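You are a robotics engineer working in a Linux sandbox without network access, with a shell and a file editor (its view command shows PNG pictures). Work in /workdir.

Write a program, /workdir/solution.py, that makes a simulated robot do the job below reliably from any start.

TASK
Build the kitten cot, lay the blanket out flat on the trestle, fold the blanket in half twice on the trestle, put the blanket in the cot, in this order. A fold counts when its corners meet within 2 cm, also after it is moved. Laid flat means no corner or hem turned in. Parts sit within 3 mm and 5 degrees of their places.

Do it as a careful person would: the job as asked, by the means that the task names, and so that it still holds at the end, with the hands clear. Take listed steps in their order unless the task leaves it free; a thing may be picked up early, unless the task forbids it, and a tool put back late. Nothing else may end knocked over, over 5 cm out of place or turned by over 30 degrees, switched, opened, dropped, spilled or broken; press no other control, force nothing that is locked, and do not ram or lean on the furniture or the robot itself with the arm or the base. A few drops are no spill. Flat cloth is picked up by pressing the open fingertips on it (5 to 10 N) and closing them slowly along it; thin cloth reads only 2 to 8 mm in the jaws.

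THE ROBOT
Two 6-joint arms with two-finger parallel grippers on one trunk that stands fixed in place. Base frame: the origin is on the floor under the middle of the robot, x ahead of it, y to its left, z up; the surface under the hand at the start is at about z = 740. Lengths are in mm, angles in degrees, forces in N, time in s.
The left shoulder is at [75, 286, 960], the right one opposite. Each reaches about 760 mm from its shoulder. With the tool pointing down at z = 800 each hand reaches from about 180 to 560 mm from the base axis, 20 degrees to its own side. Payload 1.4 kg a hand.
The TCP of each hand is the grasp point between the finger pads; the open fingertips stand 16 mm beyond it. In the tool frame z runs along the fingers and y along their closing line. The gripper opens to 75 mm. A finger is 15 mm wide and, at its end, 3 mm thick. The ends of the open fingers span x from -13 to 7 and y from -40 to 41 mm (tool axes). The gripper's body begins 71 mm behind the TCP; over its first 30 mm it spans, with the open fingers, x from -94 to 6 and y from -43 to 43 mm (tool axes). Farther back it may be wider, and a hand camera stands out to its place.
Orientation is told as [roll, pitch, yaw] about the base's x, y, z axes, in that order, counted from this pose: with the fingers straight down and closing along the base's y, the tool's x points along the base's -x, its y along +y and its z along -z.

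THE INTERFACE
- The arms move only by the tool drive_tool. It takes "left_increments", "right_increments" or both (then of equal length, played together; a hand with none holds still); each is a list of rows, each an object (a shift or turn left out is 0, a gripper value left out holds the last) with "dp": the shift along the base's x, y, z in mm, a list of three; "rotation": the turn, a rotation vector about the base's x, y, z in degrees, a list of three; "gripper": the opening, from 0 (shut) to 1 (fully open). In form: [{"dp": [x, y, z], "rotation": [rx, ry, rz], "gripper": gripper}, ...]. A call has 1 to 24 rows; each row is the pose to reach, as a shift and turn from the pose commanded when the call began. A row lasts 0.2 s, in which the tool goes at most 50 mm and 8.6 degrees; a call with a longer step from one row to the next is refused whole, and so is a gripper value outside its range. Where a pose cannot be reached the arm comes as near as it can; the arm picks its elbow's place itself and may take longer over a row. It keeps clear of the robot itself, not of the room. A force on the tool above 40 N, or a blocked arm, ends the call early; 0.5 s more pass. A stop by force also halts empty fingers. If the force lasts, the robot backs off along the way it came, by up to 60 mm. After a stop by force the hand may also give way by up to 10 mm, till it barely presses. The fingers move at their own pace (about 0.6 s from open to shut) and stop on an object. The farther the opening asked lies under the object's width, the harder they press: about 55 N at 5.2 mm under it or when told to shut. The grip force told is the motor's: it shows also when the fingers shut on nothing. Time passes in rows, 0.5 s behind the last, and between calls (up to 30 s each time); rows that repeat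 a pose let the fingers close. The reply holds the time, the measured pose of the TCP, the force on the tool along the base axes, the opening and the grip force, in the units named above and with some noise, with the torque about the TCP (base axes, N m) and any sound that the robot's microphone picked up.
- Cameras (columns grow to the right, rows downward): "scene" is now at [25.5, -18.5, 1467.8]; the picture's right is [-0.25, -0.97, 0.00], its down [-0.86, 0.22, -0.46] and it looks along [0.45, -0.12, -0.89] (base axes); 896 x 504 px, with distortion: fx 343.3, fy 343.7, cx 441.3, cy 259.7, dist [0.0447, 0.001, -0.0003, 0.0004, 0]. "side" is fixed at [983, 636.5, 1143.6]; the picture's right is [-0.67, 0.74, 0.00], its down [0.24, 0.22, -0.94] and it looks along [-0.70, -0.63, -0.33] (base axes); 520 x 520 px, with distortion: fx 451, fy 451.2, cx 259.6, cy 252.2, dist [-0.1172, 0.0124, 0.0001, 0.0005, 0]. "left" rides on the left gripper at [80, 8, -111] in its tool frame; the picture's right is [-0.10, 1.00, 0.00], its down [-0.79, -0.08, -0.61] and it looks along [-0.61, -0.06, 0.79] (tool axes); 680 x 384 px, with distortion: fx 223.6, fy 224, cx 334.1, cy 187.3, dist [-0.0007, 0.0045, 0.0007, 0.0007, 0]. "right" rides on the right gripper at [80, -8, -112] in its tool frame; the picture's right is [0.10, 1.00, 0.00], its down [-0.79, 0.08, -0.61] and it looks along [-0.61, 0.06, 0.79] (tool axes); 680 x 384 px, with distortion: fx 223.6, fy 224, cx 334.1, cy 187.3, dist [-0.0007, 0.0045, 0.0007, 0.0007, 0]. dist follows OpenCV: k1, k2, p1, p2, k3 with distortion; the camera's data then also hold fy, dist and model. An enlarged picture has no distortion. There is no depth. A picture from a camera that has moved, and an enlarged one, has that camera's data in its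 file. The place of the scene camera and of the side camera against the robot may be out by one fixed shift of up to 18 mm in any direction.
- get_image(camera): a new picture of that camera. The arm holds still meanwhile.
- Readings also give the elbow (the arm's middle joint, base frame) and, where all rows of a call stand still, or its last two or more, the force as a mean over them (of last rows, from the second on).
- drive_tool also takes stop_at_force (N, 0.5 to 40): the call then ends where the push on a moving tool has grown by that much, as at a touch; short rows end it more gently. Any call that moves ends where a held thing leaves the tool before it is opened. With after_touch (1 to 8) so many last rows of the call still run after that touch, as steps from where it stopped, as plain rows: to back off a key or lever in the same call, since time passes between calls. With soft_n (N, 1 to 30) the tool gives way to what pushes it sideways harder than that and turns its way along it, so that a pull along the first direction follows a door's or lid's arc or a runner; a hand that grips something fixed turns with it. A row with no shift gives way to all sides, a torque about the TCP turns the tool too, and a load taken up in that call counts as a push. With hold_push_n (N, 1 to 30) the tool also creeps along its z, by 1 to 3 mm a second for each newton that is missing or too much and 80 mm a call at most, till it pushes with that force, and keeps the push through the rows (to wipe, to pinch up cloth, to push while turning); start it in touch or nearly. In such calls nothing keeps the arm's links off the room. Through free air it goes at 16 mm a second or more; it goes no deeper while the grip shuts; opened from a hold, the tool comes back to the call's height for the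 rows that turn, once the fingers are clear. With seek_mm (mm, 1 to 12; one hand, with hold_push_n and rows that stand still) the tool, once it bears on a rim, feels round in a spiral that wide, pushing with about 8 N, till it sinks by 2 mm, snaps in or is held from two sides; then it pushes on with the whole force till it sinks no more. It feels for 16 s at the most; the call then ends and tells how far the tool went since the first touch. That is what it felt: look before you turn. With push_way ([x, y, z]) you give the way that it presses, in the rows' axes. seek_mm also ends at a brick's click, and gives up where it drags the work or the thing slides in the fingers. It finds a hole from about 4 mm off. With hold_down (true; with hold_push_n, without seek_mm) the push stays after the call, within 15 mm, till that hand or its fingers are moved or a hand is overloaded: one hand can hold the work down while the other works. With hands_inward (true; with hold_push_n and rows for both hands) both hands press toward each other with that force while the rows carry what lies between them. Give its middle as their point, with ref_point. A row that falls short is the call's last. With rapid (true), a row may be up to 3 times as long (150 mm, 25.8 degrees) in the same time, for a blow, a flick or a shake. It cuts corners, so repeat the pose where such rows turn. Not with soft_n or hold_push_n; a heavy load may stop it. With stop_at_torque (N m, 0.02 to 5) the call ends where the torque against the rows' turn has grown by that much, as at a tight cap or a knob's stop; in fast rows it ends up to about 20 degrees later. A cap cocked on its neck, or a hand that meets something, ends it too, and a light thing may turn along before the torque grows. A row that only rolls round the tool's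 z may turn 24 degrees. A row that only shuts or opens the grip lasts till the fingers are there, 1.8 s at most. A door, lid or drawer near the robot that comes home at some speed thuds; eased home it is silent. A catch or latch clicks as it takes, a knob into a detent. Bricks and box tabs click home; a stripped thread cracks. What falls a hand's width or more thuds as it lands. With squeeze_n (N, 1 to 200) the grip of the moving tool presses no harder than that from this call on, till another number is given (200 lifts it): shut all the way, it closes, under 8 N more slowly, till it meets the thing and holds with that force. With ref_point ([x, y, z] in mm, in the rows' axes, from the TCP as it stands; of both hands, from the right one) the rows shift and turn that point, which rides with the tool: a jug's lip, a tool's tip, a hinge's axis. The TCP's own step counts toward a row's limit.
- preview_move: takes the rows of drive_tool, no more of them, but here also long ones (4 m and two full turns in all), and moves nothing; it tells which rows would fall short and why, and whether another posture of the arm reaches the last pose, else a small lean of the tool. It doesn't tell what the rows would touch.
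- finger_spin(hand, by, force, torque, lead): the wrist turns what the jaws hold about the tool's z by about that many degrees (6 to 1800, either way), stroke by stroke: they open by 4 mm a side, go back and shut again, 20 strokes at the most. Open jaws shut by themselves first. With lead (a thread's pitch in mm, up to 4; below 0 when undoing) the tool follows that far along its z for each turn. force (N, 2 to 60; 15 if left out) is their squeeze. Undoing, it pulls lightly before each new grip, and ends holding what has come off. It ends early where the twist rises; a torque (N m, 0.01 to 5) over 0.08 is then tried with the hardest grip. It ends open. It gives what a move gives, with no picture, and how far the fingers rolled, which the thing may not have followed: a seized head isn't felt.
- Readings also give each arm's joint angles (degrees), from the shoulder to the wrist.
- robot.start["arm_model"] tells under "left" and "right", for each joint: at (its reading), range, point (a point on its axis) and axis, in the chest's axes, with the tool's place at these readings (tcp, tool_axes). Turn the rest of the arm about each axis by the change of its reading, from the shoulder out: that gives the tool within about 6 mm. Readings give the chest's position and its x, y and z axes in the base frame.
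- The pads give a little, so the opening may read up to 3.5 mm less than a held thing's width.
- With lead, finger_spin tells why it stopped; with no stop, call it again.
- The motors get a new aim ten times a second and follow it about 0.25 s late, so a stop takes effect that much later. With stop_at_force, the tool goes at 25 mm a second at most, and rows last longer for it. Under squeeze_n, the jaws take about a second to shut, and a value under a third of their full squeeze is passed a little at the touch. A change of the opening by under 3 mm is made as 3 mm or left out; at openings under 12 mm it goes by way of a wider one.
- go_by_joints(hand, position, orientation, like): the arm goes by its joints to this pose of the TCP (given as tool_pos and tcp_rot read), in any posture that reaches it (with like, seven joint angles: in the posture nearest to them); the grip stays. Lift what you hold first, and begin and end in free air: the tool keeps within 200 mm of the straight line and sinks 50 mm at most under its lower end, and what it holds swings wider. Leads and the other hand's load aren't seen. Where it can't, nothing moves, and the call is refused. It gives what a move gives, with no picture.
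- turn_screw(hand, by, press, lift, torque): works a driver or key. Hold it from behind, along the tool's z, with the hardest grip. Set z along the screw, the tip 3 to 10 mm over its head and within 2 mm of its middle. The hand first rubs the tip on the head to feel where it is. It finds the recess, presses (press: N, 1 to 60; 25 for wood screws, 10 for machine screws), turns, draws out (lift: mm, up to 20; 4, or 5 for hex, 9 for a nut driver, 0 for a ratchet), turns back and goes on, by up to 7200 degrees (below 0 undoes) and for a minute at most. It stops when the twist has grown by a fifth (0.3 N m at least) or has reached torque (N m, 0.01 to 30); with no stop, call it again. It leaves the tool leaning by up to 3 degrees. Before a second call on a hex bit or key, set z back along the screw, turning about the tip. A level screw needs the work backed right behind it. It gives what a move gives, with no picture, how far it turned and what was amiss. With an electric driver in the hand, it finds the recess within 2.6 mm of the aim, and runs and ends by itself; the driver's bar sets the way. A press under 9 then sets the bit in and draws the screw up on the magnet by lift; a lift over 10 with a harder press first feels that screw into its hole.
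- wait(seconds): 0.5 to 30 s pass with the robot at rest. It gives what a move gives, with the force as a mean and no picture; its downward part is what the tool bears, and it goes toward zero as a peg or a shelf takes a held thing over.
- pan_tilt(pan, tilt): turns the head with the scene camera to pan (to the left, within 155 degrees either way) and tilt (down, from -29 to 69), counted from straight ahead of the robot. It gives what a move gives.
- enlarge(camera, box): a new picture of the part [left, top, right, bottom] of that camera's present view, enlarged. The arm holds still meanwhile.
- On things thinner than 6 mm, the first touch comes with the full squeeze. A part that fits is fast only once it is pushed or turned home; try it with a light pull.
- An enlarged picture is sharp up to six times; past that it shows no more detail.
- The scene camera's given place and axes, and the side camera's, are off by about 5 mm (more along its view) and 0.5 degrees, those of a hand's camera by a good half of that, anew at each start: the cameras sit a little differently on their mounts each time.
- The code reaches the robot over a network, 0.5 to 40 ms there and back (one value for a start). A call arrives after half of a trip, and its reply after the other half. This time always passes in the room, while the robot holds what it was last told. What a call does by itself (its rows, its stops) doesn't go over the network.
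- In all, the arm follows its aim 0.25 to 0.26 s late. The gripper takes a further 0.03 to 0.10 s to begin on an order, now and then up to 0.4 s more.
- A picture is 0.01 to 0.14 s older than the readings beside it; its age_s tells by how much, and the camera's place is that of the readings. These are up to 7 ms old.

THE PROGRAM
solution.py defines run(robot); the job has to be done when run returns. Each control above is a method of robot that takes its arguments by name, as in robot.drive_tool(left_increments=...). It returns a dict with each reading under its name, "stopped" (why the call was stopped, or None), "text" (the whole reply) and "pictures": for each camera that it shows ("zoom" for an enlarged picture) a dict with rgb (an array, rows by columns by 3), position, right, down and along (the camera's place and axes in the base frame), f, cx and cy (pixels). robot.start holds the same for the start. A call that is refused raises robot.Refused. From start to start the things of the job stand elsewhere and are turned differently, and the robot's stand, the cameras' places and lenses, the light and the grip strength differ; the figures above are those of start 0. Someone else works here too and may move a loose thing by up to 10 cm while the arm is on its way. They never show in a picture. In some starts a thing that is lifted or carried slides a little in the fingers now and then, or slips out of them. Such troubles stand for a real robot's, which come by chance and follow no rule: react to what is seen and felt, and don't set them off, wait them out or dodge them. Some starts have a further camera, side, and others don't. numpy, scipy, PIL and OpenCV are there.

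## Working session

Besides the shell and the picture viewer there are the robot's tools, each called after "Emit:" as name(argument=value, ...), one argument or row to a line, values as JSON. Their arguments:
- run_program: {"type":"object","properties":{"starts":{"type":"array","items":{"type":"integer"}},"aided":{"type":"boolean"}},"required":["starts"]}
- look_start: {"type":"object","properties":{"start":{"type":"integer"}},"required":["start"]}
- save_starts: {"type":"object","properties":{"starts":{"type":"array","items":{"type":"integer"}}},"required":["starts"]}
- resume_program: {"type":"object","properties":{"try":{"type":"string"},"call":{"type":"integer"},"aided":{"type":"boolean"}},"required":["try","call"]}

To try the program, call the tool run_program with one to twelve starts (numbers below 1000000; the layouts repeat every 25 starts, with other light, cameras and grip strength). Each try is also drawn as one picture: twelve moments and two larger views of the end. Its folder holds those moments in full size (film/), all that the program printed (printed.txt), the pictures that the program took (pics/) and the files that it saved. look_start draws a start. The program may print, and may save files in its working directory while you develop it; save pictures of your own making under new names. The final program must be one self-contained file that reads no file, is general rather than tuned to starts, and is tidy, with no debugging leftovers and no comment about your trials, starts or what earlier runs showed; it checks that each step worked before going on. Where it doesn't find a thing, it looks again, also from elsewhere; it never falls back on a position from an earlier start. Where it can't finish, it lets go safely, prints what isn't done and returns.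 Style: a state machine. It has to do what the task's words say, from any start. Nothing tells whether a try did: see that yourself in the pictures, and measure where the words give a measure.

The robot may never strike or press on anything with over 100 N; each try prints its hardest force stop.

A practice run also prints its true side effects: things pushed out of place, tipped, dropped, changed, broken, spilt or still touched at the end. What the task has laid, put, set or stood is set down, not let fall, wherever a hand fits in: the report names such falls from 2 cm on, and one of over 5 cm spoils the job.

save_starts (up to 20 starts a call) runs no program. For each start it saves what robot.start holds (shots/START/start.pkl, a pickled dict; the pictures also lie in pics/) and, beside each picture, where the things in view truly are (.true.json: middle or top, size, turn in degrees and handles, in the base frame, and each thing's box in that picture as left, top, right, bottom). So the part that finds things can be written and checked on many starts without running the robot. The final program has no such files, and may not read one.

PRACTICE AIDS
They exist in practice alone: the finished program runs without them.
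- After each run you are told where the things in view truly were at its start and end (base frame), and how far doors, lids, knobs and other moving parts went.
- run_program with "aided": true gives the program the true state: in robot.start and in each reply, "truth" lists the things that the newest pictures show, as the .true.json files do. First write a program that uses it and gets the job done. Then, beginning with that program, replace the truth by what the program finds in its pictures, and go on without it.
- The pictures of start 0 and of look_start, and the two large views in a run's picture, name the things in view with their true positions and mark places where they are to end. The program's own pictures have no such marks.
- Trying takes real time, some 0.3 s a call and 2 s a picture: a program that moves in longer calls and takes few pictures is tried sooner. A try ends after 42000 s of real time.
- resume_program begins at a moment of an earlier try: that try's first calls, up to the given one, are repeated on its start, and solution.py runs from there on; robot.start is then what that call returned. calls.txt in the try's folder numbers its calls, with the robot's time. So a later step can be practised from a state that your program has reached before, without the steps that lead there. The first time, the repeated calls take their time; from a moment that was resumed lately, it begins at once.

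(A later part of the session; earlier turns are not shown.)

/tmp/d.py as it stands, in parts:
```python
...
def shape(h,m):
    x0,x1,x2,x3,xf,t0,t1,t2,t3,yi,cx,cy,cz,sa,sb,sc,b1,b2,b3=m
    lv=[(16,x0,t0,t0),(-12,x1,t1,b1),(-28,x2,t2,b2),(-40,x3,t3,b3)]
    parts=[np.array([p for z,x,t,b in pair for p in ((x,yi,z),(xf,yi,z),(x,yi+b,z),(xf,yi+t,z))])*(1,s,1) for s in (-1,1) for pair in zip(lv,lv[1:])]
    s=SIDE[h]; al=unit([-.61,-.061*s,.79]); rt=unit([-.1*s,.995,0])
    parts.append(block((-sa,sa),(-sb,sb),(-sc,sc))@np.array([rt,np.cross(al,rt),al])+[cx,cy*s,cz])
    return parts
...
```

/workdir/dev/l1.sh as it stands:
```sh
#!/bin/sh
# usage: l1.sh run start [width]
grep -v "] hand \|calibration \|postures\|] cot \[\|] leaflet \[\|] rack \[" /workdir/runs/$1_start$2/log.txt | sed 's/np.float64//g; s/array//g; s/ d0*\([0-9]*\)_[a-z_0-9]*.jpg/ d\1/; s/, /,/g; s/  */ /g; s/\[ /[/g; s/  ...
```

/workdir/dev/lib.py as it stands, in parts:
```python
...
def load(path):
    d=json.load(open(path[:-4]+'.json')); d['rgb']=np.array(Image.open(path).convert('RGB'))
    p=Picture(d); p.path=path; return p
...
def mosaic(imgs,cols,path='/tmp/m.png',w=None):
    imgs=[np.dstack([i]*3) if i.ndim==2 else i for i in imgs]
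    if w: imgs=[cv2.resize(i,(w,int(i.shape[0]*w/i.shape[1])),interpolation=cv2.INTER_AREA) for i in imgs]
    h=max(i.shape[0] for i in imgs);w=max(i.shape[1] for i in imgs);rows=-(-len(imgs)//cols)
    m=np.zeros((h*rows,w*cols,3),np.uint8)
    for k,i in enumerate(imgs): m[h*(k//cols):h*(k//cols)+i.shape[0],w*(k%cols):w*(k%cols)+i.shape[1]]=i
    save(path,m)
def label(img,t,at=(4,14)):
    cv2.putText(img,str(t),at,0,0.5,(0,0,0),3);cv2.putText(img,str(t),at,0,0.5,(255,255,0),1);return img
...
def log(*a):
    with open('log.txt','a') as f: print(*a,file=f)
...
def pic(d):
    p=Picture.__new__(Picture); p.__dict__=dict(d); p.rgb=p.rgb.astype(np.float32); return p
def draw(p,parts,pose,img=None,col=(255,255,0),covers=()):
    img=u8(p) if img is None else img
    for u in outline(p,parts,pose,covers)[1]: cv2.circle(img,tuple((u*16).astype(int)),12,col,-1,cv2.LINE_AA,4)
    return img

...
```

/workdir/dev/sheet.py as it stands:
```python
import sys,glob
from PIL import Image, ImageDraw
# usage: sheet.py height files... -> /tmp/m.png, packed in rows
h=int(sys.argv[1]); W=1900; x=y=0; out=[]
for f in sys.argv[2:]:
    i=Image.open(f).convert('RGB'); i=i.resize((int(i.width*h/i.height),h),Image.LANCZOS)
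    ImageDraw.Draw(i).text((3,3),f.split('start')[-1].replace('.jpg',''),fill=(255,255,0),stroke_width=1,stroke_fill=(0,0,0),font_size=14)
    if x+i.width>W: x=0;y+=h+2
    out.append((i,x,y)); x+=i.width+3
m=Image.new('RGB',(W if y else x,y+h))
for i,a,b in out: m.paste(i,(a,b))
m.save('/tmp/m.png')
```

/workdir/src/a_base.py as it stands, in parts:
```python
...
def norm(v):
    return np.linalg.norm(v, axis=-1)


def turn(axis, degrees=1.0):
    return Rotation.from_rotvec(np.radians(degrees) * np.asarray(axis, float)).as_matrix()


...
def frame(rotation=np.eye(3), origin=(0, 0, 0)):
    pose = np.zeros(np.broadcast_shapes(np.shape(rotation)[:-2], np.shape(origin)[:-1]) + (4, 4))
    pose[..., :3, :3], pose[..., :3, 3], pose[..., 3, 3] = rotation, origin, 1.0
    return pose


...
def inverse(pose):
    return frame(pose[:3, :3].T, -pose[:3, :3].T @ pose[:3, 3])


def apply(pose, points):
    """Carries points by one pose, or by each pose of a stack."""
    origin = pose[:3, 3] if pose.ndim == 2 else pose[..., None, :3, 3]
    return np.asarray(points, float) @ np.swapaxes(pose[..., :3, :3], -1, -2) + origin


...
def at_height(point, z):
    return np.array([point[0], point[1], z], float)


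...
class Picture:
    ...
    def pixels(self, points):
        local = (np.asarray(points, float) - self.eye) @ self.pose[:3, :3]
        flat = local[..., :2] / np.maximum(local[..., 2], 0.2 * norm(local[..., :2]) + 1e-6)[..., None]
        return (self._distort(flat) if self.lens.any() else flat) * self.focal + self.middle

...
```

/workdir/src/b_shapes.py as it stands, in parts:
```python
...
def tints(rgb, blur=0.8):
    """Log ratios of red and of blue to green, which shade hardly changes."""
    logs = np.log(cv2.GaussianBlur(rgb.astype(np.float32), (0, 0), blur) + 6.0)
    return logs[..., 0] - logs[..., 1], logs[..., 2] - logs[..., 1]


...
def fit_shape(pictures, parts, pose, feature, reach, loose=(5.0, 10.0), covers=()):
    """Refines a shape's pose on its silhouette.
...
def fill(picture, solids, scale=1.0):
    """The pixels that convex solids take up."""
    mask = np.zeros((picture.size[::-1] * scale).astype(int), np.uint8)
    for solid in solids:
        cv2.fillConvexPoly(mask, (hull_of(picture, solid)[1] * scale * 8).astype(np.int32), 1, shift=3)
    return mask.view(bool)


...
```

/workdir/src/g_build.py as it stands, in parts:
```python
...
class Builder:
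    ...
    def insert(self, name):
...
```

Emit:
run_program(
  starts=[0,2,3,5,6,7,8,13,18,19,21,24],
  aided=true,
)

```text
start 0: the program ran to its end; ended at 285 s after 198 calls; force stops 0; side effects: none; picture: runs/015_start0/film.png
truly, at the start (base frame, mm): headboard middle [354.0, 291.0, 820.0], turned 15.0 degrees; footboard middle [367.0, 243.0, 781.0], turned 15.0 degrees; blanket middle [349.0, -56.0, 763.0], its own corners [[323.0, 18.0, 747.0], [434.0, 46.0, 752.0], [327.0, -59.0, 794.0], [191.0, -143.0, 743.0]], 22% lying open; trestle top [530.0, 0.0, 740.0], turned -90.0 degrees; cot top [385.0, -420.0, 768.0], turned -90.0 degrees; board rack middle [361.0, 267.0, 753.0], turned 15.0 degrees; kitten cot middle [385.0, -420.0, 782.0], turned -90.0 degrees
truly, at the end (base frame, mm): headboard middle [583.0, -450.0, 843.0], turned -89.0 degrees; footboard middle [238.0, -462.0, 831.0], turned -89.0 degrees; blanket middle [349.0, -56.0, 763.0], its own corners [[323.0, 18.0, 747.0], [434.0, 46.0, 752.0], [327.0, -59.0, 794.0], [191.0, -143.0, 743.0]], 22% lying open; trestle top [530.0, 0.0, 740.0], turned -90.0 degrees; cot top [410.0, -455.0, 768.0], turned -89.0 degrees

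start 2: the program ran to its end; ended at 248 s after 176 calls; force stops 0; side effects: none; picture: runs/015_start2/film.png
truly, at the start (base frame, mm): headboard middle [417.0, 280.0, 820.0], turned 17.0 degrees; footboard middle [431.0, 232.0, 781.0], turned 17.0 degrees; blanket middle [506.0, -104.0, 765.0], its own corners [[486.0, -22.0, 744.0], [596.0, -6.0, 753.0], [450.0, -110.0, 793.0], [344.0, -177.0, 743.0]], 21% lying open; trestle top [630.0, -100.0, 740.0], turned -90.0 degrees; cot top [485.0, -520.0, 768.0], turned -90.0 degrees; board rack middle [424.0, 256.0, 753.0], turned 17.0 degrees
truly, at the end (base frame, mm): headboard middle [635.0, -530.0, 843.0], turned -74.0 degrees; footboard middle [304.0, -624.0, 803.0], turned -74.0 degrees; blanket middle [506.0, -104.0, 765.0], its own corners [[486.0, -22.0, 744.0], [596.0, -6.0, 753.0], [450.0, -110.0, 793.0], [344.0, -177.0, 743.0]], 21% lying open; trestle top [630.0, -100.0, 740.0], turned -90.0 degrees; cot top [469.0, -577.0, 768.0], turned -74.0 degrees

start 3: the program ran to its end; ended at 207 s after 180 calls; force stops 0; side effects: kb head is still touched; picture: runs/015_start3/film.png
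truly, at the start (base frame, mm): headboard middle [54.0, 610.0, 820.0], turned 55.0 degrees; footboard middle [95.0, 582.0, 781.0], turned 55.0 degrees; blanket middle [456.0, 299.0, 764.0], its own corners [[376.0, 302.0, 744.0], [440.0, 431.0, 755.0], [455.0, 276.0, 803.0], [408.0, 129.0, 743.0]], 23% lying open; trestle top [481.0, 410.0, 740.0], turned -45.0 degrees; cot top [675.0, 11.0, 768.0], turned -45.0 degrees; board rack middle [75.0, 596.0, 753.0], turned 55.0 degrees
truly, at the end (base frame, mm): headboard middle [789.0, 137.0, 905.0], turned -45.0 degrees; footboard middle [99.0, 579.0, 781.0], turned 56.0 degrees; blanket middle [456.0, 299.0, 764.0], its own corners [[376.0, 302.0, 744.0], [440.0, 431.0, 755.0], [455.0, 276.0, 803.0], [408.0, 129.0, 743.0]], 23% lying open; trestle top [481.0, 410.0, 740.0], turned -45.0 degrees; cot top [672.0, 14.0, 768.0], turned -44.0 degrees; kitten cot middle [672.0, 14.0, 782.0], turned -44.0 degrees; cot leaflet middle [585.0, 542.0, 873.0], turned -57.0 degrees

start 5: the program ran to its end; ended at 295 s after 229 calls; force stops 0; side effects: kb foot is still touched; picture: runs/015_start5/film.png
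truly, at the start (base frame, mm): headboard middle [437.0, 333.0, 820.0], turned 25.0 degrees; footboard middle [459.0, 287.0, 781.0], turned 25.0 degrees; blanket middle [459.0, 56.0, 764.0], its own corners [[414.0, 122.0, 743.0], [558.0, 147.0, 755.0], [442.0, 23.0, 809.0], [294.0, -7.0, 743.0]], 24% lying open; trestle top [580.0, 50.0, 740.0], turned -90.0 degrees; cot top [435.0, -370.0, 768.0], turned -90.0 degrees; board rack middle [448.0, 310.0, 753.0], turned 25.0 degrees; kitten cot middle [435.0, -370.0, 782.0], turned -90.0 degrees
truly, at the end (base frame, mm): headboard middle [600.0, -404.0, 843.0], turned -75.0 degrees; footboard middle [268.0, -496.0, 839.0], turned -75.0 degrees; blanket middle [459.0, 56.0, 764.0], its own corners [[414.0, 122.0, 743.0], [558.0, 147.0, 755.0], [442.0, 23.0, 809.0], [294.0, -7.0, 743.0]], 24% lying open; trestle top [580.0, 50.0, 740.0], turned -90.0 degrees; cot top [434.0, -451.0, 768.0], turned -75.0 degrees; kitten cot middle [434.0, -451.0, 782.0], turned -75.0 degrees

start 6: the program ran to its end; ended at 135 s after 74 calls; force stops 0; side effects: kb head is still touched; picture: runs/015_start6/film.png
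truly, at the start (base frame, mm): headboard middle [177.0, 576.0, 820.0], turned 63.0 degrees; footboard middle [221.0, 554.0, 781.0], turned 63.0 degrees; blanket middle [398.0, 297.0, 765.0], its own corners [[327.0, 335.0, 743.0], [440.0, 432.0, 743.0], [369.0, 291.0, 801.0], [271.0, 157.0, 743.0]], 22% lying open; trestle top [516.0, 375.0, 740.0], turned -45.0 degrees; cot top [711.0, -25.0, 768.0], turned -45.0 degrees; board rack middle [199.0, 565.0, 753.0], turned 63.0 degrees
truly, at the end (base frame, mm): headboard middle [420.0, 5.0, 998.0], turned -93.0 degrees; footboard middle [222.0, 554.0, 781.0], turned 63.0 degrees; blanket middle [398.0, 297.0, 765.0], its own corners [[327.0, 335.0, 743.0], [440.0, 432.0, 743.0], [369.0, 291.0, 801.0], [271.0, 157.0, 743.0]], 22% lying open; trestle top [516.0, 375.0, 740.0], turned -45.0 degrees; cot top [675.0, -17.0, 768.0], turned -47.0 degrees; board rack middle [199.0, 565.0, 753.0], turned 63.0 degrees; kitten cot middle [675.0, -17.0, 782.0], turned -47.0 degrees

start 7: the program ran to its end; ended at 278 s after 215 calls; force stops 0; side effects: kb foot is still touched; picture: runs/015_start7/film.png
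truly, at the start (base frame, mm): headboard middle [397.0, 224.0, 820.0], turned -14.0 degrees; footboard middle [384.0, 175.0, 781.0], turned -14.0 degrees; blanket middle [460.0, -151.0, 763.0], its own corners [[419.0, -65.0, 760.0], [515.0, -27.0, 756.0], [447.0, -177.0, 804.0], [308.0, -254.0, 743.0]], 24% lying open; trestle top [580.0, -150.0, 740.0], turned -90.0 degrees; cot top [435.0, -570.0, 768.0], turned -90.0 degrees; board rack middle [391.0, 199.0, 753.0], turned -14.0 degrees; kitten cot middle [435.0, -570.0, 782.0], turned -90.0 degrees
truly, at the end (base frame, mm): headboard middle [584.0, -554.0, 843.0], turned -85.0 degrees; footboard middle [230.0, -549.0, 881.0], turned -84.0 degrees; blanket middle [460.0, -151.0, 763.0], its own corners [[419.0, -65.0, 760.0], [515.0, -27.0, 756.0], [447.0, -177.0, 804.0], [308.0, -254.0, 743.0]], 24% lying open; cot top [413.0, -567.0, 768.0], turned -85.0 degrees; kitten cot middle [413.0, -567.0, 782.0], turned -85.0 degrees

start 8: the program ran to its end; ended at 251 s after 222 calls; force stops 0; side effects: none; picture: runs/015_start8/film.png
truly, at the start (base frame, mm): headboard middle [212.0, 636.0, 820.0], turned 16.0 degrees; footboard middle [226.0, 588.0, 781.0], turned 16.0 degrees; blanket middle [431.0, 316.0, 764.0], its own corners [[363.0, 369.0, 744.0], [430.0, 450.0, 755.0], [425.0, 296.0, 790.0], [357.0, 157.0, 743.0]], 23% lying open; trestle top [516.0, 375.0, 740.0], turned -45.0 degrees; cot top [711.0, -25.0, 768.0], turned -45.0 degrees; board rack middle [219.0, 612.0, 753.0], turned 16.0 degrees
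truly, at the end (base frame, mm): headboard middle [794.0, 98.0, 843.0], turned -44.0 degrees; footboard middle [554.0, -149.0, 803.0], turned -44.0 degrees; blanket middle [431.0, 316.0, 764.0], its own corners [[363.0, 369.0, 744.0], [430.0, 450.0, 755.0], [425.0, 296.0, 790.0], [357.0, 157.0, 743.0]], 23% lying open; trestle top [516.0, 375.0, 740.0], turned -45.0 degrees; cot top [674.0, -25.0, 768.0], turned -44.0 degrees; board rack middle [220.0, 606.0, 753.0], turned 16.0 degrees

start 13: the program ran to its end; ended at 291 s after 237 calls; force stops 0; side effects: kb foot on the floor; picture: runs/015_start13/film.png
truly, at the start (base frame, mm): headboard middle [379.0, 435.0, 820.0], turned 20.0 degrees; footboard middle [396.0, 388.0, 781.0], turned 20.0 degrees; blanket middle [426.0, 14.0, 764.0], its own corners [[366.0, 67.0, 743.0], [500.0, 126.0, 754.0], [414.0, -8.0, 799.0], [269.0, -83.0, 743.0]], 23% lying open; trestle top [580.0, 50.0, 740.0], turned -90.0 degrees; cot top [435.0, -370.0, 768.0], turned -90.0 degrees; board rack middle [387.0, 411.0, 753.0], turned 20.0 degrees; kitten cot middle [435.0, -370.0, 782.0], turned -90.0 degrees
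truly, at the end (base frame, mm): headboard middle [598.0, -404.0, 843.0], turned -78.0 degrees; footboard middle [108.0, -517.0, 4.0], turned -29.0 degrees; blanket middle [426.0, 14.0, 764.0], its own corners [[366.0, 67.0, 743.0], [500.0, 126.0, 754.0], [414.0, -8.0, 799.0], [269.0, -83.0, 743.0]], 23% lying open; trestle top [580.0, 50.0, 740.0], turned -90.0 degrees; cot top [429.0, -440.0, 768.0], turned -78.0 degrees; kitten cot middle [429.0, -440.0, 782.0], turned -78.0 degrees

start 18: the program ran to its end; ended at 284 s after 218 calls; force stops 0; side effects: kb foot is still touched; picture: runs/015_start18/film.png
truly, at the start (base frame, mm): headboard middle [534.0, 410.0, 820.0], turned -5.0 degrees; footboard middle [529.0, 360.0, 781.0], turned -5.0 degrees; blanket middle [435.0, -99.0, 764.0], its own corners [[366.0, -48.0, 747.0], [493.0, 24.0, 754.0], [411.0, -156.0, 803.0], [278.0, -197.0, 743.0]], 23% lying open; trestle top [580.0, -50.0, 740.0], turned -90.0 degrees; cot top [435.0, -470.0, 768.0], turned -90.0 degrees; board rack middle [532.0, 385.0, 753.0], turned -5.0 degrees; kitten cot middle [435.0, -470.0, 782.0], turned -90.0 degrees
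truly, at the end (base frame, mm): headboard middle [603.0, -459.0, 843.0], turned -88.0 degrees; footboard middle [221.0, -401.0, 957.0], turned -91.0 degrees; blanket middle [435.0, -99.0, 764.0], its own corners [[366.0, -48.0, 747.0], [493.0, 24.0, 754.0], [411.0, -156.0, 803.0], [278.0, -197.0, 743.0]], 23% lying open; trestle top [580.0, -50.0, 740.0], turned -90.0 degrees; cot top [431.0, -465.0, 768.0], turned -88.0 degrees; kitten cot middle [431.0, -465.0, 782.0], turned -88.0 degrees; cot leaflet middle [726.0, -60.0, 873.0], turned -82.0 degrees

start 19: the program ran to its end; ended at 262 s after 180 calls; force stops 0; side effects: none; picture: runs/015_start19/film.png
truly, at the start (base frame, mm): headboard middle [404.0, 193.0, 820.0], turned -30.0 degrees; footboard middle [379.0, 150.0, 781.0], turned -30.0 degrees; blanket middle [399.0, -301.0, 765.0], its own corners [[341.0, -238.0, 743.0], [469.0, -193.0, 751.0], [357.0, -332.0, 790.0], [229.0, -377.0, 746.0]], 21% lying open; trestle top [580.0, -250.0, 740.0], turned -90.0 degrees; cot top [435.0, -670.0, 768.0], turned -90.0 degrees; board rack middle [392.0, 171.0, 753.0], turned -30.0 degrees
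truly, at the end (base frame, mm): headboard middle [587.0, -642.0, 843.0], turned -83.0 degrees; footboard middle [246.0, -687.0, 803.0], turned -83.0 degrees; blanket middle [399.0, -301.0, 765.0], its own corners [[341.0, -238.0, 743.0], [469.0, -193.0, 751.0], [357.0, -332.0, 790.0], [229.0, -377.0, 746.0]], 21% lying open; trestle top [580.0, -250.0, 740.0], turned -90.0 degrees; cot top [416.0, -664.0, 768.0], turned -83.0 degrees

start 21: the program ran to its end; ended at 263 s after 215 calls; force stops 0; side effects: none; picture: runs/015_start21/film.png
truly, at the start (base frame, mm): headboard middle [464.0, 150.0, 820.0], turned -9.0 degrees; footboard middle [457.0, 101.0, 781.0], turned -9.0 degrees; blanket middle [431.0, -139.0, 764.0], its own corners [[373.0, -85.0, 743.0], [509.0, -31.0, 755.0], [413.0, -155.0, 803.0], [275.0, -238.0, 743.0]], 22% lying open; trestle top [580.0, -150.0, 740.0], turned -90.0 degrees; cot top [435.0, -570.0, 768.0], turned -90.0 degrees; board rack middle [460.0, 125.0, 753.0], turned -9.0 degrees; kitten cot middle [435.0, -570.0, 782.0], turned -90.0 degrees
truly, at the end (base frame, mm): headboard middle [588.0, -555.0, 843.0], turned -83.0 degrees; footboard middle [235.0, -581.0, 834.0], turned -82.0 degrees; blanket middle [431.0, -139.0, 764.0], its own corners [[373.0, -85.0, 743.0], [509.0, -31.0, 755.0], [413.0, -155.0, 803.0], [275.0, -238.0, 743.0]], 22% lying open; trestle top [580.0, -150.0, 740.0], turned -90.0 degrees; cot top [416.0, -574.0, 768.0], turned -84.0 degrees

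start 24: the program ran to its end; ended at 121 s after 67 calls; force stops 0; side effects: kb head is still touched; picture: runs/015_start24/film.png
truly, at the start (base frame, mm): headboard middle [373.0, 252.0, 820.0], turned -11.0 degrees; footboard middle [363.0, 203.0, 781.0], turned -11.0 degrees; blanket middle [362.0, -143.0, 764.0], its own corners [[302.0, -91.0, 744.0], [434.0, -32.0, 754.0], [351.0, -159.0, 811.0], [207.0, -238.0, 743.0]], 22% lying open; trestle top [530.0, -100.0, 740.0], turned -90.0 degrees; cot top [385.0, -520.0, 768.0], turned -90.0 degrees; board rack middle [368.0, 227.0, 753.0], turned -11.0 degrees; kitten cot middle [385.0, -520.0, 782.0], turned -90.0 degrees
truly, at the end (base frame, mm): headboard middle [375.0, 182.0, 996.0], turned 39.0 degrees; footboard middle [363.0, 203.0, 781.0], turned -11.0 degrees; blanket middle [362.0, -143.0, 764.0], its own corners [[302.0, -91.0, 744.0], [434.0, -32.0, 754.0], [351.0, -159.0, 811.0], [207.0, -238.0, 743.0]], 22% lying open; trestle top [530.0, -100.0, 740.0], turned -90.0 degrees; cot top [377.0, -524.0, 768.0], turned -87.0 degrees; board rack middle [368.0, 227.0, 753.0], turned -11.0 degrees; cot leaflet middle [670.0, -17.0, 873.0], turned -77.0 degrees
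```

```bash
cd /workdir && grep -h "EXC\|#" runs/015*/log.txt | cut -c1-200; for s in 0 13; do echo == $s; sh dev/l1.sh 015 $s 130 | grep -v "feet\|reach\|drag" | sed 's/^[0-9]* //; s/board headboard/H/; s/board footboard/F/' | awk '/lookout/{p=1} /fetch/{p=0; print} p'; done
```

```text
   # 234 drive_tool 288.3 ['heard: thud']
   # 235 drive_tool 290.9 ['heard: thud, thud']
EXC Trouble('the footboard is not in its posts') [('run', 7), ('build', 375), ('check_seat', 360)]
EXC Trouble('the footboard does not go into the posts') [('run', 7), ('build', 374), ('insert', 341)]
EXC Trouble('the other hand missed the headboard') [('run', 7), ('build', 373), ('pass_on', 259)]
EXC Trouble('the headboard does not go into the posts') [('run', 7), ('build', 374), ('insert', 341)]
EXC Trouble('the footboard does not go into the posts') [('run', 7), ('build', 374), ('insert', 341)]
EXC Trouble("the hands can't meet") [('run', 7), ('build', 373), ('pass_on', 249)]
EXC Trouble('the footboard does not go into the posts') [('run', 7), ('build', 374), ('insert', 341)]
== 0
94s fetch headboard left 3.96 [60. 0. 103.] [0. 0. -1.] 
130s lookout 2.98 [-372.2 -242. 222.5] 53.27 -4.53 
137s view 0.92 [8.2 -7.7 9.4] [-1. -1.1 0.1] d5
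137s H 0.89 [-9.4 0.6 -12.1] [-0.5 5. 0.4] ERR [2.3 1.6 -1.9] -0.38 d6
137s state [-10.4 -1.9 83.7 -11.6 0.9 58.1] TRUE [-6.2 -0.5 72.5] 1.00 5 
139s view 0.92 [8.3 -7.4 9.6] [-1.1 -1.1 0.1] d7
139s H 0.75 [2.3 -0.8 0.8] [0.2 0. -0.4] ERR [2.5 2. -1.4] -0.46 d8
143s view 0.96 [8.3 -7.3 9.6] [-1.1 -1.1 0.1] d9
143s H 0.72 [-1.5 -0.3 0.4] [0.3 -0. -0.2] ERR [0.4 0.4 -1.1] -0.01 d10
143s state [0.9 0.1 37. -1. 0. 68.9] TRUE [-9.3 -1. 53.5] 0.00 7 
145s view 0.96 [8.1 -7.1 9.5] [-1.1 -1.2 0.1] d11
145s H 0.72 [0.7 0.1 0.5] [0. 0. 0.2] ERR [-0.2 1.4 -1.3] -0.66 d12
148s view 0.96 [7.3 -7.2 9.6] [-1.1 -1.1 0.2] d13
148s H 0.99 [-0.2 -0.6 0.2] [-0.2 0. 0.] ERR [-0.5 -0.7 -0.9] -0.06 d14
148s state [-2.6 -1.3 36.4 -2.6 -1.6 32.9] TRUE [-1.1 -0.2 35.5] 0.00 1 
150s down [-2.7 -0.1 23.2 -2.7 -0.1 20.] TRUE [-1. 0.8 22.5] 0.00 1 
152s down [-2.4 -0.3 5.9 -2.4 0.1 2.7] TRUE [-1. 0.8 5.5] 0.00 1 
153s down [-1. -0.5 0.1 -1. -0.1 -0.7] TRUE [0. 0.7 0.5] 0.00 0 
153s view 0.92 [8.1 -6.4 9.1] [-1.2 -1.3 0.2] d15
153s H 0.99 [-0.6 0.1 0.5] [0.4 0.2 -0.1] ERR [-1.2 -1.2 -0.3] 0.03 d16
153s end [-1.6 -0.3 1. -1.6 -0.1 -0.6] TRUE [0. 0.7 0.5] 0.00 0 
173s H 0.95 [0.9 -0.3 -0.6] [-0.3 0.2 -0.1] ERR [1.2 -0.6 -1.1] -0.08 d17
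173s seat 1.11 0.40 TRUE [0. 0.7 0.5] 0.00 0 
188s took right 11.80 [0.4 -1.5 0.9] 
193s fetch footboard left 5.51 [120. 0. 22.] [0. 0. -1.] 
230s lookout 3.28 [-264.7 280.3 220.2] 54.91 -12.46 
239s view 0.96 [7.7 -3. 3.3] [-1.8 -0.7 -0.1] d22
239s F 0.44 [3.9 3.9 -17.] [0.4 2.2 0.2] ERR [7.4 5.1 -13.] -0.05 d23
239s state [0. -1. 90.9 -0. -2. 89.2] TRUE [-2.1 -3. 86.] 0.00 1 
242s view 0.96 [7.6 -2.9 3.4] [-1.8 -0.7 -0.1] d24
242s F 0.38 [4.7 3.9 -19.7] [0.3 1.2 -0.3] ERR [9. 5.3 -15.1] -0.42 d25
246s view 0.94 [7.3 -3.3 4.] [-1.5 -0.7 0.1] d26
246s F 0.55 [-7.2 2.8 -15.3] [0.8 6. 1.2] ERR [-0.8 4. -13.] 1.21 d27
246s state [-2.7 1.8 34.2 -2.9 7.5 41.8] TRUE [-3. 0. 51.] 0.00 7 
248s view 0.97 [7.7 -3.1 3.3] [-1.8 -0.7 -0.1] d28
248s F 0.30 [6.2 2.8 -7.9] [-0.3 0.4 0.2] ERR [6.2 6.1 -19.7] 1.20 d29
248s state [1. -1.1 74.9 0.9 -0.9 77.4] TRUE [0.9 -4. 88.] -1.00 6 
250s view 0.95 [7.6 -3. 3.5] [-1.7 -0.7 -0.1] d30
250s F 0.22 [4.6 1.3 -13.9] [0. 5.8 0.1] ERR [10.4 5.5 -24.7] 0.82 d31
254s view 0.96 [7.5 -3.3 3.8] [-1.5 -0.7 0.] d32
254s F 0.50 [-4.9 4.4 -13.2] [0.3 5.1 1.4] ERR [0.6 8.1 -25.5] 2.28 d33
254s state [0.9 1.3 36.3 -1. 0.7 68.3] TRUE [-5.1 -2.9 64.] -1.00 12 
256s view 0.95 [7.4 -3.2 3.8] [-1.6 -0.7 0.] d34
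256s F 0.50 [-3.4 5.4 -13.4] [0.2 4.2 1.3] ERR [1.8 8.4 -26.2] 2.19 d35
259s view 0.93 [7.4 -3.5 4.1] [-1.4 -0.7 0.1] d36
259s F 0.63 [1.6 0.8 1.4] [-0. -1.2 -0.1] ERR [0.8 4.2 -11.3] 0.66 d37
259s state [0.1 2.2 34.4 0.1 0.6 37.1] TRUE [-1.1 -3. 47.] -1.00 5 
261s down [4.3 1.9 23.2 4.2 2.4 28.8] TRUE [3. -2.1 40.] -1.00 8 
263s down [4.4 1.7 5.5 4.4 2.4 11.6] TRUE [2. -2.1 29.] -1.00 13 
264s down [4.8 1.7 5.1 4.8 2.5 11.2] TRUE [2. -2.1 29.] -1.00 13 
265s down [4.8 1.8 4.1 4.7 3.4 11.6] TRUE [2. -2.1 29.] -1.00 13 
266s down [5. 0.3 2.4 4.8 2. 10.] TRUE [2. -1.1 29.] -1.00 13 
266s view 0.92 [7.6 -3.8 4.3] [-0.8 -0.8 0.4] d38
266s F 0.57 [-0.6 1.1 10.] [0. -0.2 1.6] ERR [0.9 3.7 -12.9] 2.99 d39
266s end [4.1 -2.4 11.9 3.8 7. 20.4] TRUE [3. -1.1 29.] -1.00 13 
280s F 1.00 [10.2 -0.7 32.6] [-0.4 -11.8 -0.4] ERR [-1. -0.4 3.9] -0.36 d40
280s seat 34.21 11.84 TRUE [4. -0.1 28.] 0.00 13 
== 13
90s fetch headboard left 3.72 [60. 0. 103.] [0. 0. -1.] 
126s lookout 3.08 [-358.8 -208.2 222.7] 47.62 -6.44 
134s view 0.92 [7.8 -9.1 11.5] [-0.5 -0.9 0.2] d5
134s H 0.84 [-2.5 -3. 0.4] [-0.8 -0.4 0.2] ERR [1.7 1. -1.8] 0.10 d6
134s state [-3.1 -5.4 82.9 -3.1 -4.9 82.5] TRUE [-4.7 -4.1 84.5] 0.00 1 
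136s view 0.92 [8.4 -9.2 11.5] [-0.5 -1. 0.1] d7
136s H 0.89 [2.9 -1.1 1.3] [-0.1 0. -0.3] ERR [1.9 0.9 -1.7] -0.54 d8
140s view 0.91 [8.1 -9.1 11.8] [-0.6 -1.1 0.1] d9
140s H 0.88 [-0.6 -0.2 0.7] [0.2 0. -0.2] ERR [0.6 -0.2 -1.6] -0.08 d10
140s state [1.3 0.2 39.9 -0.5 -0.2 70.8] TRUE [-8.7 0.1 56.5] 0.00 7 
142s view 0.91 [7.8 -9.4 11.9] [-0.6 -1. 0.1] d11
142s H 0.89 [0.5 0.5 -0.2] [-0.1 -0.2 -0.] ERR [0.9 0.3 -1.3] -0.07 d12
148s view 0.91 [6.5 -8.6 11.3] [-0.7 -1.1 0.3] d13
148s H 0.95 [-1.7 -1.2 1.2] [0.4 0.4 -0.1] ERR [-4. -1.2 0.4] -0.06 d14
148s state [-4.7 -1.6 36.5 -4.8 -1.9 29.3] TRUE [1.3 -0.7 32.5] 0.00 1 
150s down [-5.2 -1.6 23.4 -5.3 -1.1 16.5] TRUE [1.5 0.2 20.5] 0.00 1 
151s down [-3.7 -1.9 5.3 -3.7 -0.5 0.5] TRUE [1.5 0.2 2.5] 0.00 1 
152s down [-2.6 -1.8 2.5 -2.6 -1.4 -0.8] TRUE [2.5 -0. 1.5] 0.00 0 
152s view 0.86 [7.8 -7.6 10.6] [-0.7 -1.3 0.3] d15
152s H 0.98 [-0.3 1. 0.9] [0.6 -0.2 -0.1] ERR [-4.7 -0.8 0.3] -0.01 d16
152s end [-2.8 -0.6 3. -2.9 -0.6 0.6] TRUE [2.5 -0. 1.5] 0.00 0 
166s H 0.99 [0.7 -0.4 0.4] [-0. 0.3 -0.3] ERR [-1.4 -0.3 -0.1] 0.74 d17
166s seat 0.88 0.37 TRUE [2.5 -0. 0.5] -1.00 0 
180s took right 11.80 [-1. -1.3 -0.5] 
185s fetch footboard left 5.96 [105. 0. 31.] [0. 0. -1.] 
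219s lookout 3.30 [-254.3 301. 218.2] 49.49 -10.25 
228s view 0.93 [4.9 0.9 6.5] [-0.5 -1.2 -0.8] d22
228s F 0.52 [-2.6 0.4 3.3] [0.4 -0.5 0.2] ERR [1.1 1.1 1.4] 0.09 d23
228s state [-0.4 -1.4 91.1 -0.4 -1.9 91.2] TRUE [-4.4 -2.5 93.] 0.00 1 
231s view 0.95 [5.2 -0.2 6.1] [-0.5 -1.3 -0.8] d24
231s F 0.35 [-3.8 -0.8 6.1] [0.3 0.9 0.] ERR [-0.6 0.5 3.3] -0.03 d25
234s view 0.95 [5.2 -0.7 6.1] [-0.4 -1.3 -0.7] d26
234s F 0.39 [-4. 4.1 -25.2] [0.3 0.9 -0.4] ERR [2.7 4.4 -28.9] 0.33 d27
234s state [3.7 0.9 36.3 1.4 -0.4 71.3] TRUE [-4.9 -0.3 57.] -1.00 9 
236s view 0.95 [4.1 -0.4 6.5] [-0.4 -1.3 -1.] d28
236s F 0.40 [-2.3 4.5 -26.7] [0.3 0.4 -0.4] ERR [3.7 5.2 -29.7] -0.56 d29
241s view 0.93 [2.8 -1.6 6.3] [-0.2 -1.3 -1.3] d30
241s F 0.63 [0.1 4.3 -16.] [0.3 -0.5 -0.2] ERR [-1.8 3.1 -19.3] -0.66 d31
241s state [-2.8 5.4 18.1 -2.8 2.3 15.4] TRUE [-0.7 0.4 36.] 0.00 1 
243s view 0.94 [5. 0.7 6.5] [-0.5 -1.2 -0.9] d32
243s F 0.41 [-3.9 -0.9 -3.1] [-0.1 -2.8 -0.4] ERR [-4.4 4.9 -20.] -0.82 d33
243s state [-5.3 -4.8 74.6 -5.6 2.5 63.2] TRUE [-5.3 -6.8 86.] 2.00 2 
246s view 0.93 [5.2 0.3 6.2] [-0.5 -1.3 -0.9] d34
246s F 0.40 [1.8 -0.7 -6.3] [-0.2 7.3 1.] ERR [10.1 5.4 -24.1] 0.30 d35
250s view 0.94 [5.5 -0. 6.] [-0.4 -1.4 -0.8] d36
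250s F 0.45 [-5.9 3.3 -28.7] [-0.4 0.7 -0.3] ERR [2.3 8.2 -48.5] -0.21 d37
250s state [2.9 -0. 38.9 0.7 0.4 73.] TRUE [-6.8 -4.4 75.] 0.00 8 
252s view 0.94 [5.3 -0.1 6.2] [-0.4 -1.3 -0.8] d38
252s F 0.47 [-5.6 3.3 -27.5] [-0.5 0.3 -0.2] ERR [1.6 7.7 -46.4] -0.46 d39
256s view 0.94 [5.6 -0.4 5.9] [-0.4 -1.4 -0.8] d40
256s F 0.64 [-5.5 2.9 -19.3] [0.2 -1.3 0.1] ERR [-4.5 7.2 -37.4] -0.54 d41
256s state [-8.9 3.5 17.3 -8.9 5.6 17.9] TRUE [-4.5 -2.9 55.] 1.00 1 
259s view 0.94 [5.2 0.4 6.2] [-0.6 -1.2 -0.9] d42
259s F 0.41 [-1.4 -0.3 -2.3] [-0. 0.7 0.] ERR [-5.8 8. -38.6] 0.16 d43
259s state [-4.8 0. 75.4 -4.9 0.6 70.] TRUE [0.6 -8.1 109.] 0.00 2 
261s view 0.93 [5. 0.4 6.5] [-0.5 -1.2 -0.9] d44
261s F 0.36 [-4.4 1.8 -15.5] [-0.8 2.8 0.4] ERR [-1.7 10.3 -53.3] -0.47 d45
265s view 0.93 [4.9 -0.1 6.7] [-0.3 -1.2 -0.8] d46
265s F 0.46 [-8.3 2.4 -26.6] [-1.1 0.8 -0.3] ERR [-5. 11.1 -65.3] -0.30 d47
265s state [1.2 -0.1 35.7 -0.8 -0.3 68.8] TRUE [-3.5 -8.2 90.] 0.00 6 
267s view 0.94 [4.8 0.3 6.9] [-0.3 -1.2 -0.9] d48
267s F 0.51 [-5.8 3.7 -26.3] [-0.9 -0.2 -0.1] ERR [-3.9 11.9 -64.1] -0.52 d49
271s view 0.93 [5. -0.4 6.5] [-0.3 -1.3 -0.8] d50
271s F 0.66 [1.8 2.9 -16.6] [0.2 -0.8 -0.2] ERR [-3.7 10. -53.7] -0.15 d51
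271s state [-1.3 1.9 15.9 -1.3 1.2 14.7] TRUE [2.5 -8.5 69.] 0.00 2 
272s down [0.1 -0.1 19.9 0.1 0.7 19.5] TRUE [3.3 -9.7 73.] 1.00 2 
274s down [1.1 2.2 7.5 1.1 3.1 8.1] TRUE [4.9 -6.9 61.] 1.00 2 
275s down [7.3 5.4 1.6 7.2 4. 7.5] TRUE [9.2 -5.8 59.] 0.00 1 
276s down [8.2 6.6 -0.3 8.1 4.9 7.6] TRUE [10.2 -6. 57.] 0.00 1 
277s down [8.4 5.6 -2.3 8.3 4.9 5.9] TRUE [10.2 -6. 56.] 0.00 1 
277s view 0.88 [4.1 0.6 8.] [0.3 -1. -0.5] d52
277s F 0.66 [-1.2 -2.8 14.7] [-0.2 1.6 0.] ERR [-3.7 7.9 -39.5] -0.10 d53
277s end [6.7 2.5 16. 6.7 2. 16.9] TRUE [10.2 -6. 56.] 0.00 1 
# 234 drive_tool 288.3 ['heard: thud']
# 235 drive_tool 290.9 ['heard: thud,thud']
290s F 0.16 [-0. -3.2 -69.5] [-0.9 0.1 -0.1] ERR [-8.5 155.3 729.5] -49.06 d54
EXC Trouble('the footboard is not in its posts') [('run',7),('build',375),('check_seat',360)]
```

```bash
cd /workdir && python3 dev/sheet.py 350 runs/015_start0/d0{08,23,25}_board.jpg runs/015_start13/d0{27,31}_board.jpg runs/015_start3/d014_board.jpg runs/015_start7/d030_board.jpg runs/015_start5/d03?_board.jpg 2>&1 | tail -1;  python3 dev/sheet.py 350 runs/015_start0/d0{08,23,25}_board.jpg runs/015_start13/d0{27,31}_board.jpg $(for s in 3 5 7 18; do ls runs/015_start$s/d*_board.jpg | tail -8 | head -1; done);  sh dev/l1.sh 015 3 130 | grep -v "feet\|reach\|drag\|view" | sed 's/^[0-9]* //; s/board headboard/H/; s/board footboard/F/' | awk '/lookout/{p=1} /fetch/{p=0; print} p' | head -20
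```

```text
FileNotFoundError: [Errno 2] No such file or directory: 'runs/015_start7/d030_board.jpg'
75s fetch headboard left 9.99 [-60. -0. 103.] [0.6 0. -0.8] 
138s lookout 2.31 [-52.8 -335.7 168.9] 52.43 -2.83 
145s H 0.93 [-3.3 -1.8 -4.7] [-0.3 0.3 -0.1] ERR [0.5 -0.1 -1.] -0.14 d8
145s state [-2.8 -1.4 87.3 -2.8 -2.1 85.7] TRUE [-2.8 -0.9 87.5] 0.00 0 
148s H 0.90 [2.9 0.6 -0.2] [0. -0.1 -0.1] ERR [0.4 1.2 -1.2] -0.34 d10
153s H 0.91 [0.5 -0.5 2.] [0. 0.2 -0.] ERR [0.4 0.4 -1.3] -0.35 d12
153s state [7. 5.2 56.4 4.2 3.6 95.6] TRUE [-5.7 1.9 76.5] 0.00 9 
156s H 0.91 [-1.8 1.7 -2.7] [-0. 0.1 0.2] ERR [0.8 0.1 -1.3] 0.34 d14
160s H 0.90 [0. -0. 2.5] [0.1 0.1 -0.1] ERR [0.4 0.1 -1.] -0.30 d16
160s state [7.2 5.6 56.5 4.5 4.2 94.] TRUE [-4.9 2.7 75.5] 0.00 9 
161s H 0.90 [-1.1 1.6 -2.] [-0.1 0.1 0.2] ERR [0.1 0.7 -0.8] 0.10 d18
167s H 0.84 [1. -0.1 0.3] [0. 0. -0.1] ERR [0.9 0.8 -1.4] -0.32 d20
167s state [6.5 -0.5 46.8 4.3 -1.9 80.6] TRUE [-4.9 -3. 64.5] 0.00 8 
169s H 0.88 [2.2 -1.1 -0.3] [0. -0.1 -0.2] ERR [1.3 1.8 -1.8] 0.02 d22
174s H 0.81 [-0.8 2.1 0.5] [-0.2 -0.4 -0.] ERR [-3.5 2.6 -2.9] 1.27 d24
174s state [-2.1 2.2 51.6 -2.1 -1.3 53.6] TRUE [0.9 -1.6 55.5] -2.00 1 
177s H 0.84 [-0.2 -0.1 -2.6] [-0. 0.3 0.2] ERR [-3.1 2.4 -2.9] 0.98 d26
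181s H 0.86 [3.2 -0. 0.3] [0. -0.2 -0.1] ERR [-1.6 3.8 -3.9] 1.40 d28
181s state [7.6 1.7 46.2 5.2 -1.1 82.4] TRUE [-2. -4.4 67.5] -2.00 8 
183s H 0.84 [0. -0.2 -0.8] [-0.1 -0. -0.1] ERR [-1.5 3.9 -4.3] 0.94 d30
```

View /tmp/m.png

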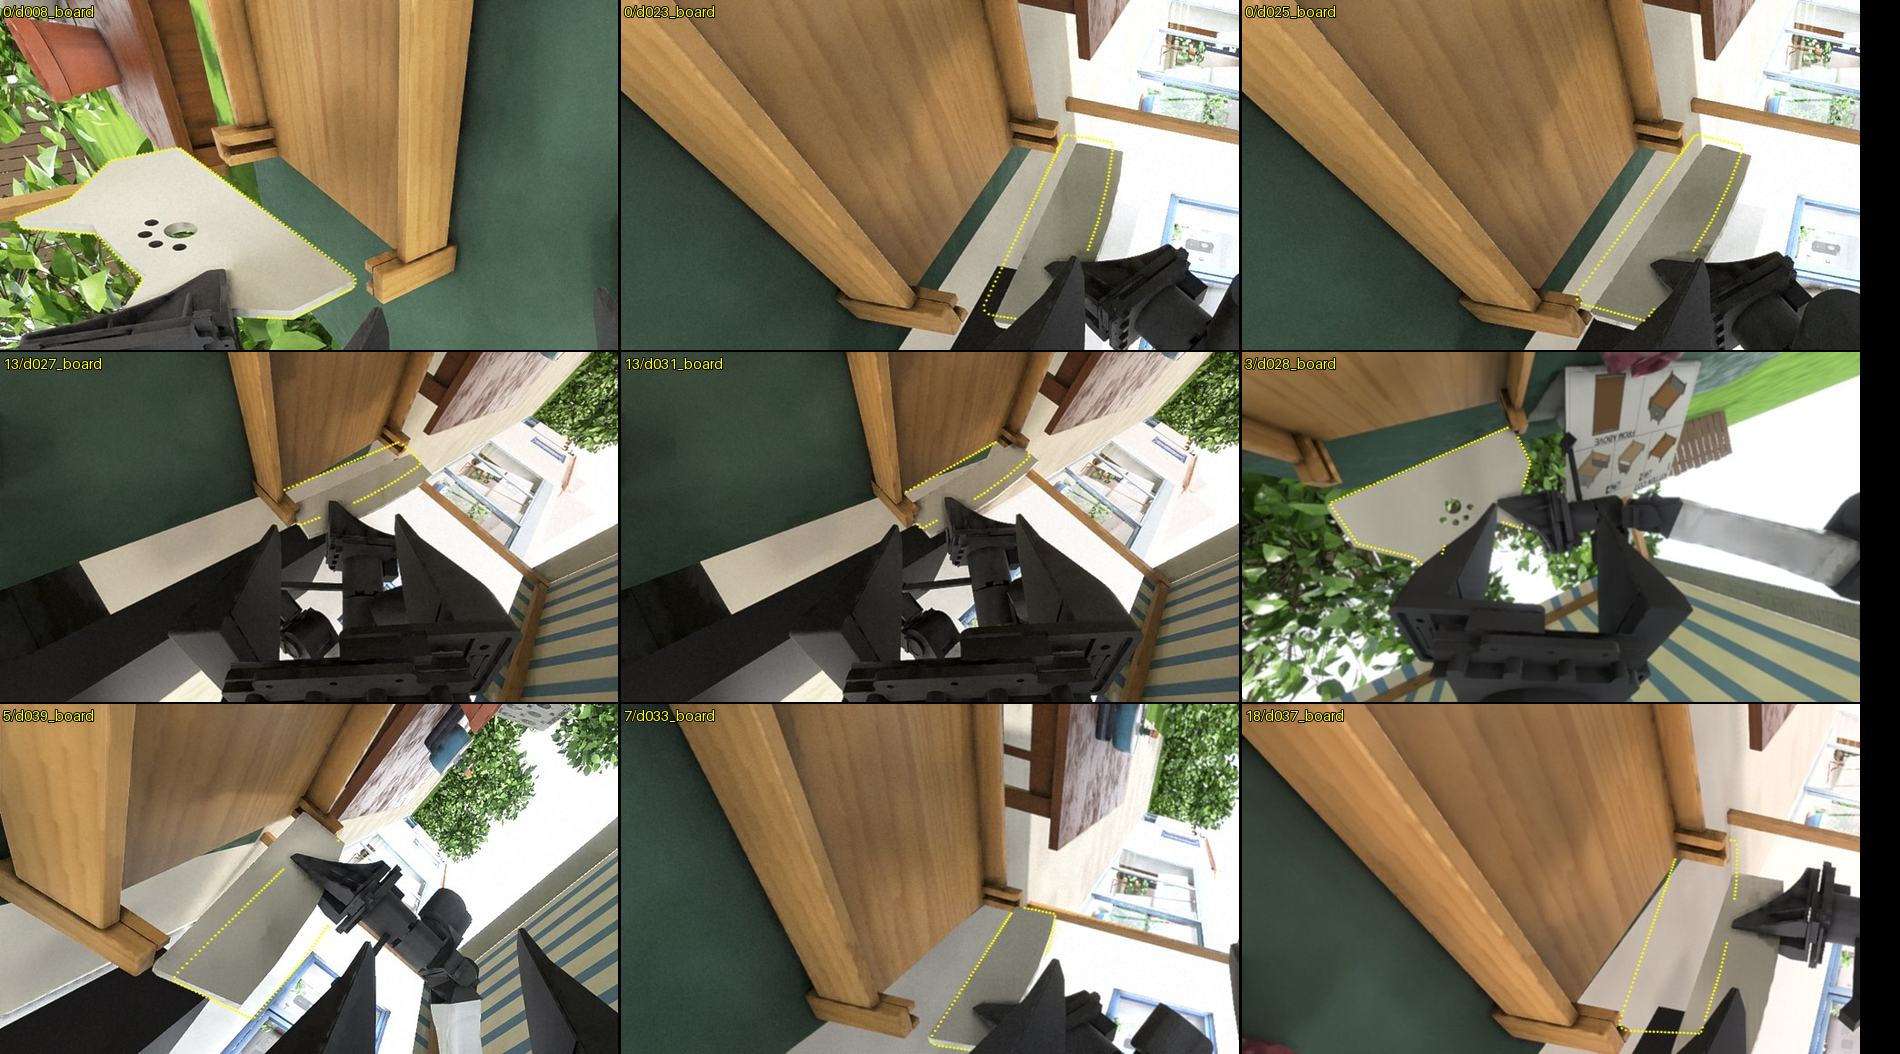

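```bash
cd /workdir && cat > /tmp/k.py <<'EOF'
import sys; sys.path.insert(0,'/workdir/dev')
from lib import *
def likeness(picture, solids, L=0.5):
    red, blue = tints(picture.rgb)
    light=np.log(cv2.GaussianBlur(picture.rgb[...,1],(0,0),0.8)+6)
    looks=np.dstack([red/0.24,blue/0.4,light/L])
    m=fill(picture,solids)&~picture.hidden
    d=norm(looks-np.median(looks[m],0))
    return -np.tanh(d).astype(np.float32)
res={}
ims=[]
for s in (0,2,3,5,7,8,13,18,19,21):
    n={}
    for f in sorted(glob.glob(f'runs/015_start{s}/k*.pkl')):
        ps,name,guess,cot,T=pickle.load(open(f,'rb'))
        if len(ps)<2: continue
        n[name]=n.get(name,0)+1
        if n[name]>5: continue
        ps=[pic(p) for p in ps]
        o=T[name]; c=T['cot']; C=frame(turn(EZ,c['yaw']),at_height(c.get('centre',c.get('top')),740)); mid=(0,0,o['size'][2]/2); t=apply(inverse(C),o['centre'])
        err=lambda P: apply(inverse(cot)@P,mid)-t
        if norm(err(guess))>22: continue
        p=ps[1]; sd=np.sign(apply(inverse(guess),p.eye)[1]); face=[q*(1,0.01,1)+(0,4.5*sd,0) for q in BOARDS[name]]
        out={}
        for key,parts,L in (('face.5',face,.5),('face.8',face,.8),('full.8',BOARDS[name],.8)):
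            P=guess
            for reach in (20,6): P,sup=fit_shape([p],parts,P,lambda p:likeness(p,[apply(P,q) for q in face],L),reach,((0.5,6,0.5),(10,1.5,10)))
            res.setdefault((name,key),[]).append(np.r_[s,err(P),sup]); out[key]=P
        res.setdefault((name,'guess'),[]).append(np.r_[s,err(guess),0])
        if n[name]==2:
            im=draw(p,face,out['face.5']); u=p.pixels(apply(guess,np.concatenate(face))); lo=np.maximum(u.min(0)-25,0).astype(int); hi=(u.max(0)+25).astype(int); im=im[lo[1]:hi[1],lo[0]:hi[0]]; k=370/max(im.shape[:2]); ims.append(label(cv2.resize(im,None,fx=k,fy=k,interpolation=cv2.INTER_CUBIC),s))
np.set_printoptions(precision=2)
for k,v in res.items():
    v=np.array(v); print(k,len(v),v[:,1:].mean(0),v[:,1:].std(0),np.abs(v[:,1:4]).max(0),v[:,4].min())
mosaic(ims,5)
EOF
python3 /tmp/k.py
```

```text
('headboard', 'face.5') 50 [-5.88 -1.26  0.3   0.85] [5.04 1.83 1.36 0.07] [13.5   4.58  3.64] 0.7482993197278912
('headboard', 'face.8') 50 [-6.14 -1.58  0.32  0.84] [5.27 1.83 1.4  0.07] [14.21  4.94  3.89] 0.7362637362637363
('headboard', 'full.8') 50 [ 0.26  0.8  -1.23  0.98] [1.39 1.22 0.6  0.02] [3.75 4.12 2.67] 0.9139784946236559
('headboard', 'guess') 50 [-0.01  0.69 -0.48  0.  ] [2.28 1.57 3.77 0.  ] [ 6.92  5.24 17.89] 0.0
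('footboard', 'face.5') 43 [-2.88  0.86  0.87  0.76] [2.59 2.25 3.44 0.19] [ 8.35  5.46 14.44] 0.45652173913043476
('footboard', 'face.8') 43 [-3.06  0.95  1.08  0.71] [2.9  2.49 3.61 0.2 ] [ 8.57  5.86 14.67] 0.4065934065934066
('footboard', 'full.8') 43 [ 1.53  0.89 -1.62  0.67] [4.06 1.75 3.02 0.21] [10.97  5.32 14.7 ] 0.3283582089552239
('footboard', 'guess') 43 [2.35 1.89 2.11 0.  ] [2.46 2.05 7.49 0.  ] [11.37  8.1  16.86] 0.0
```

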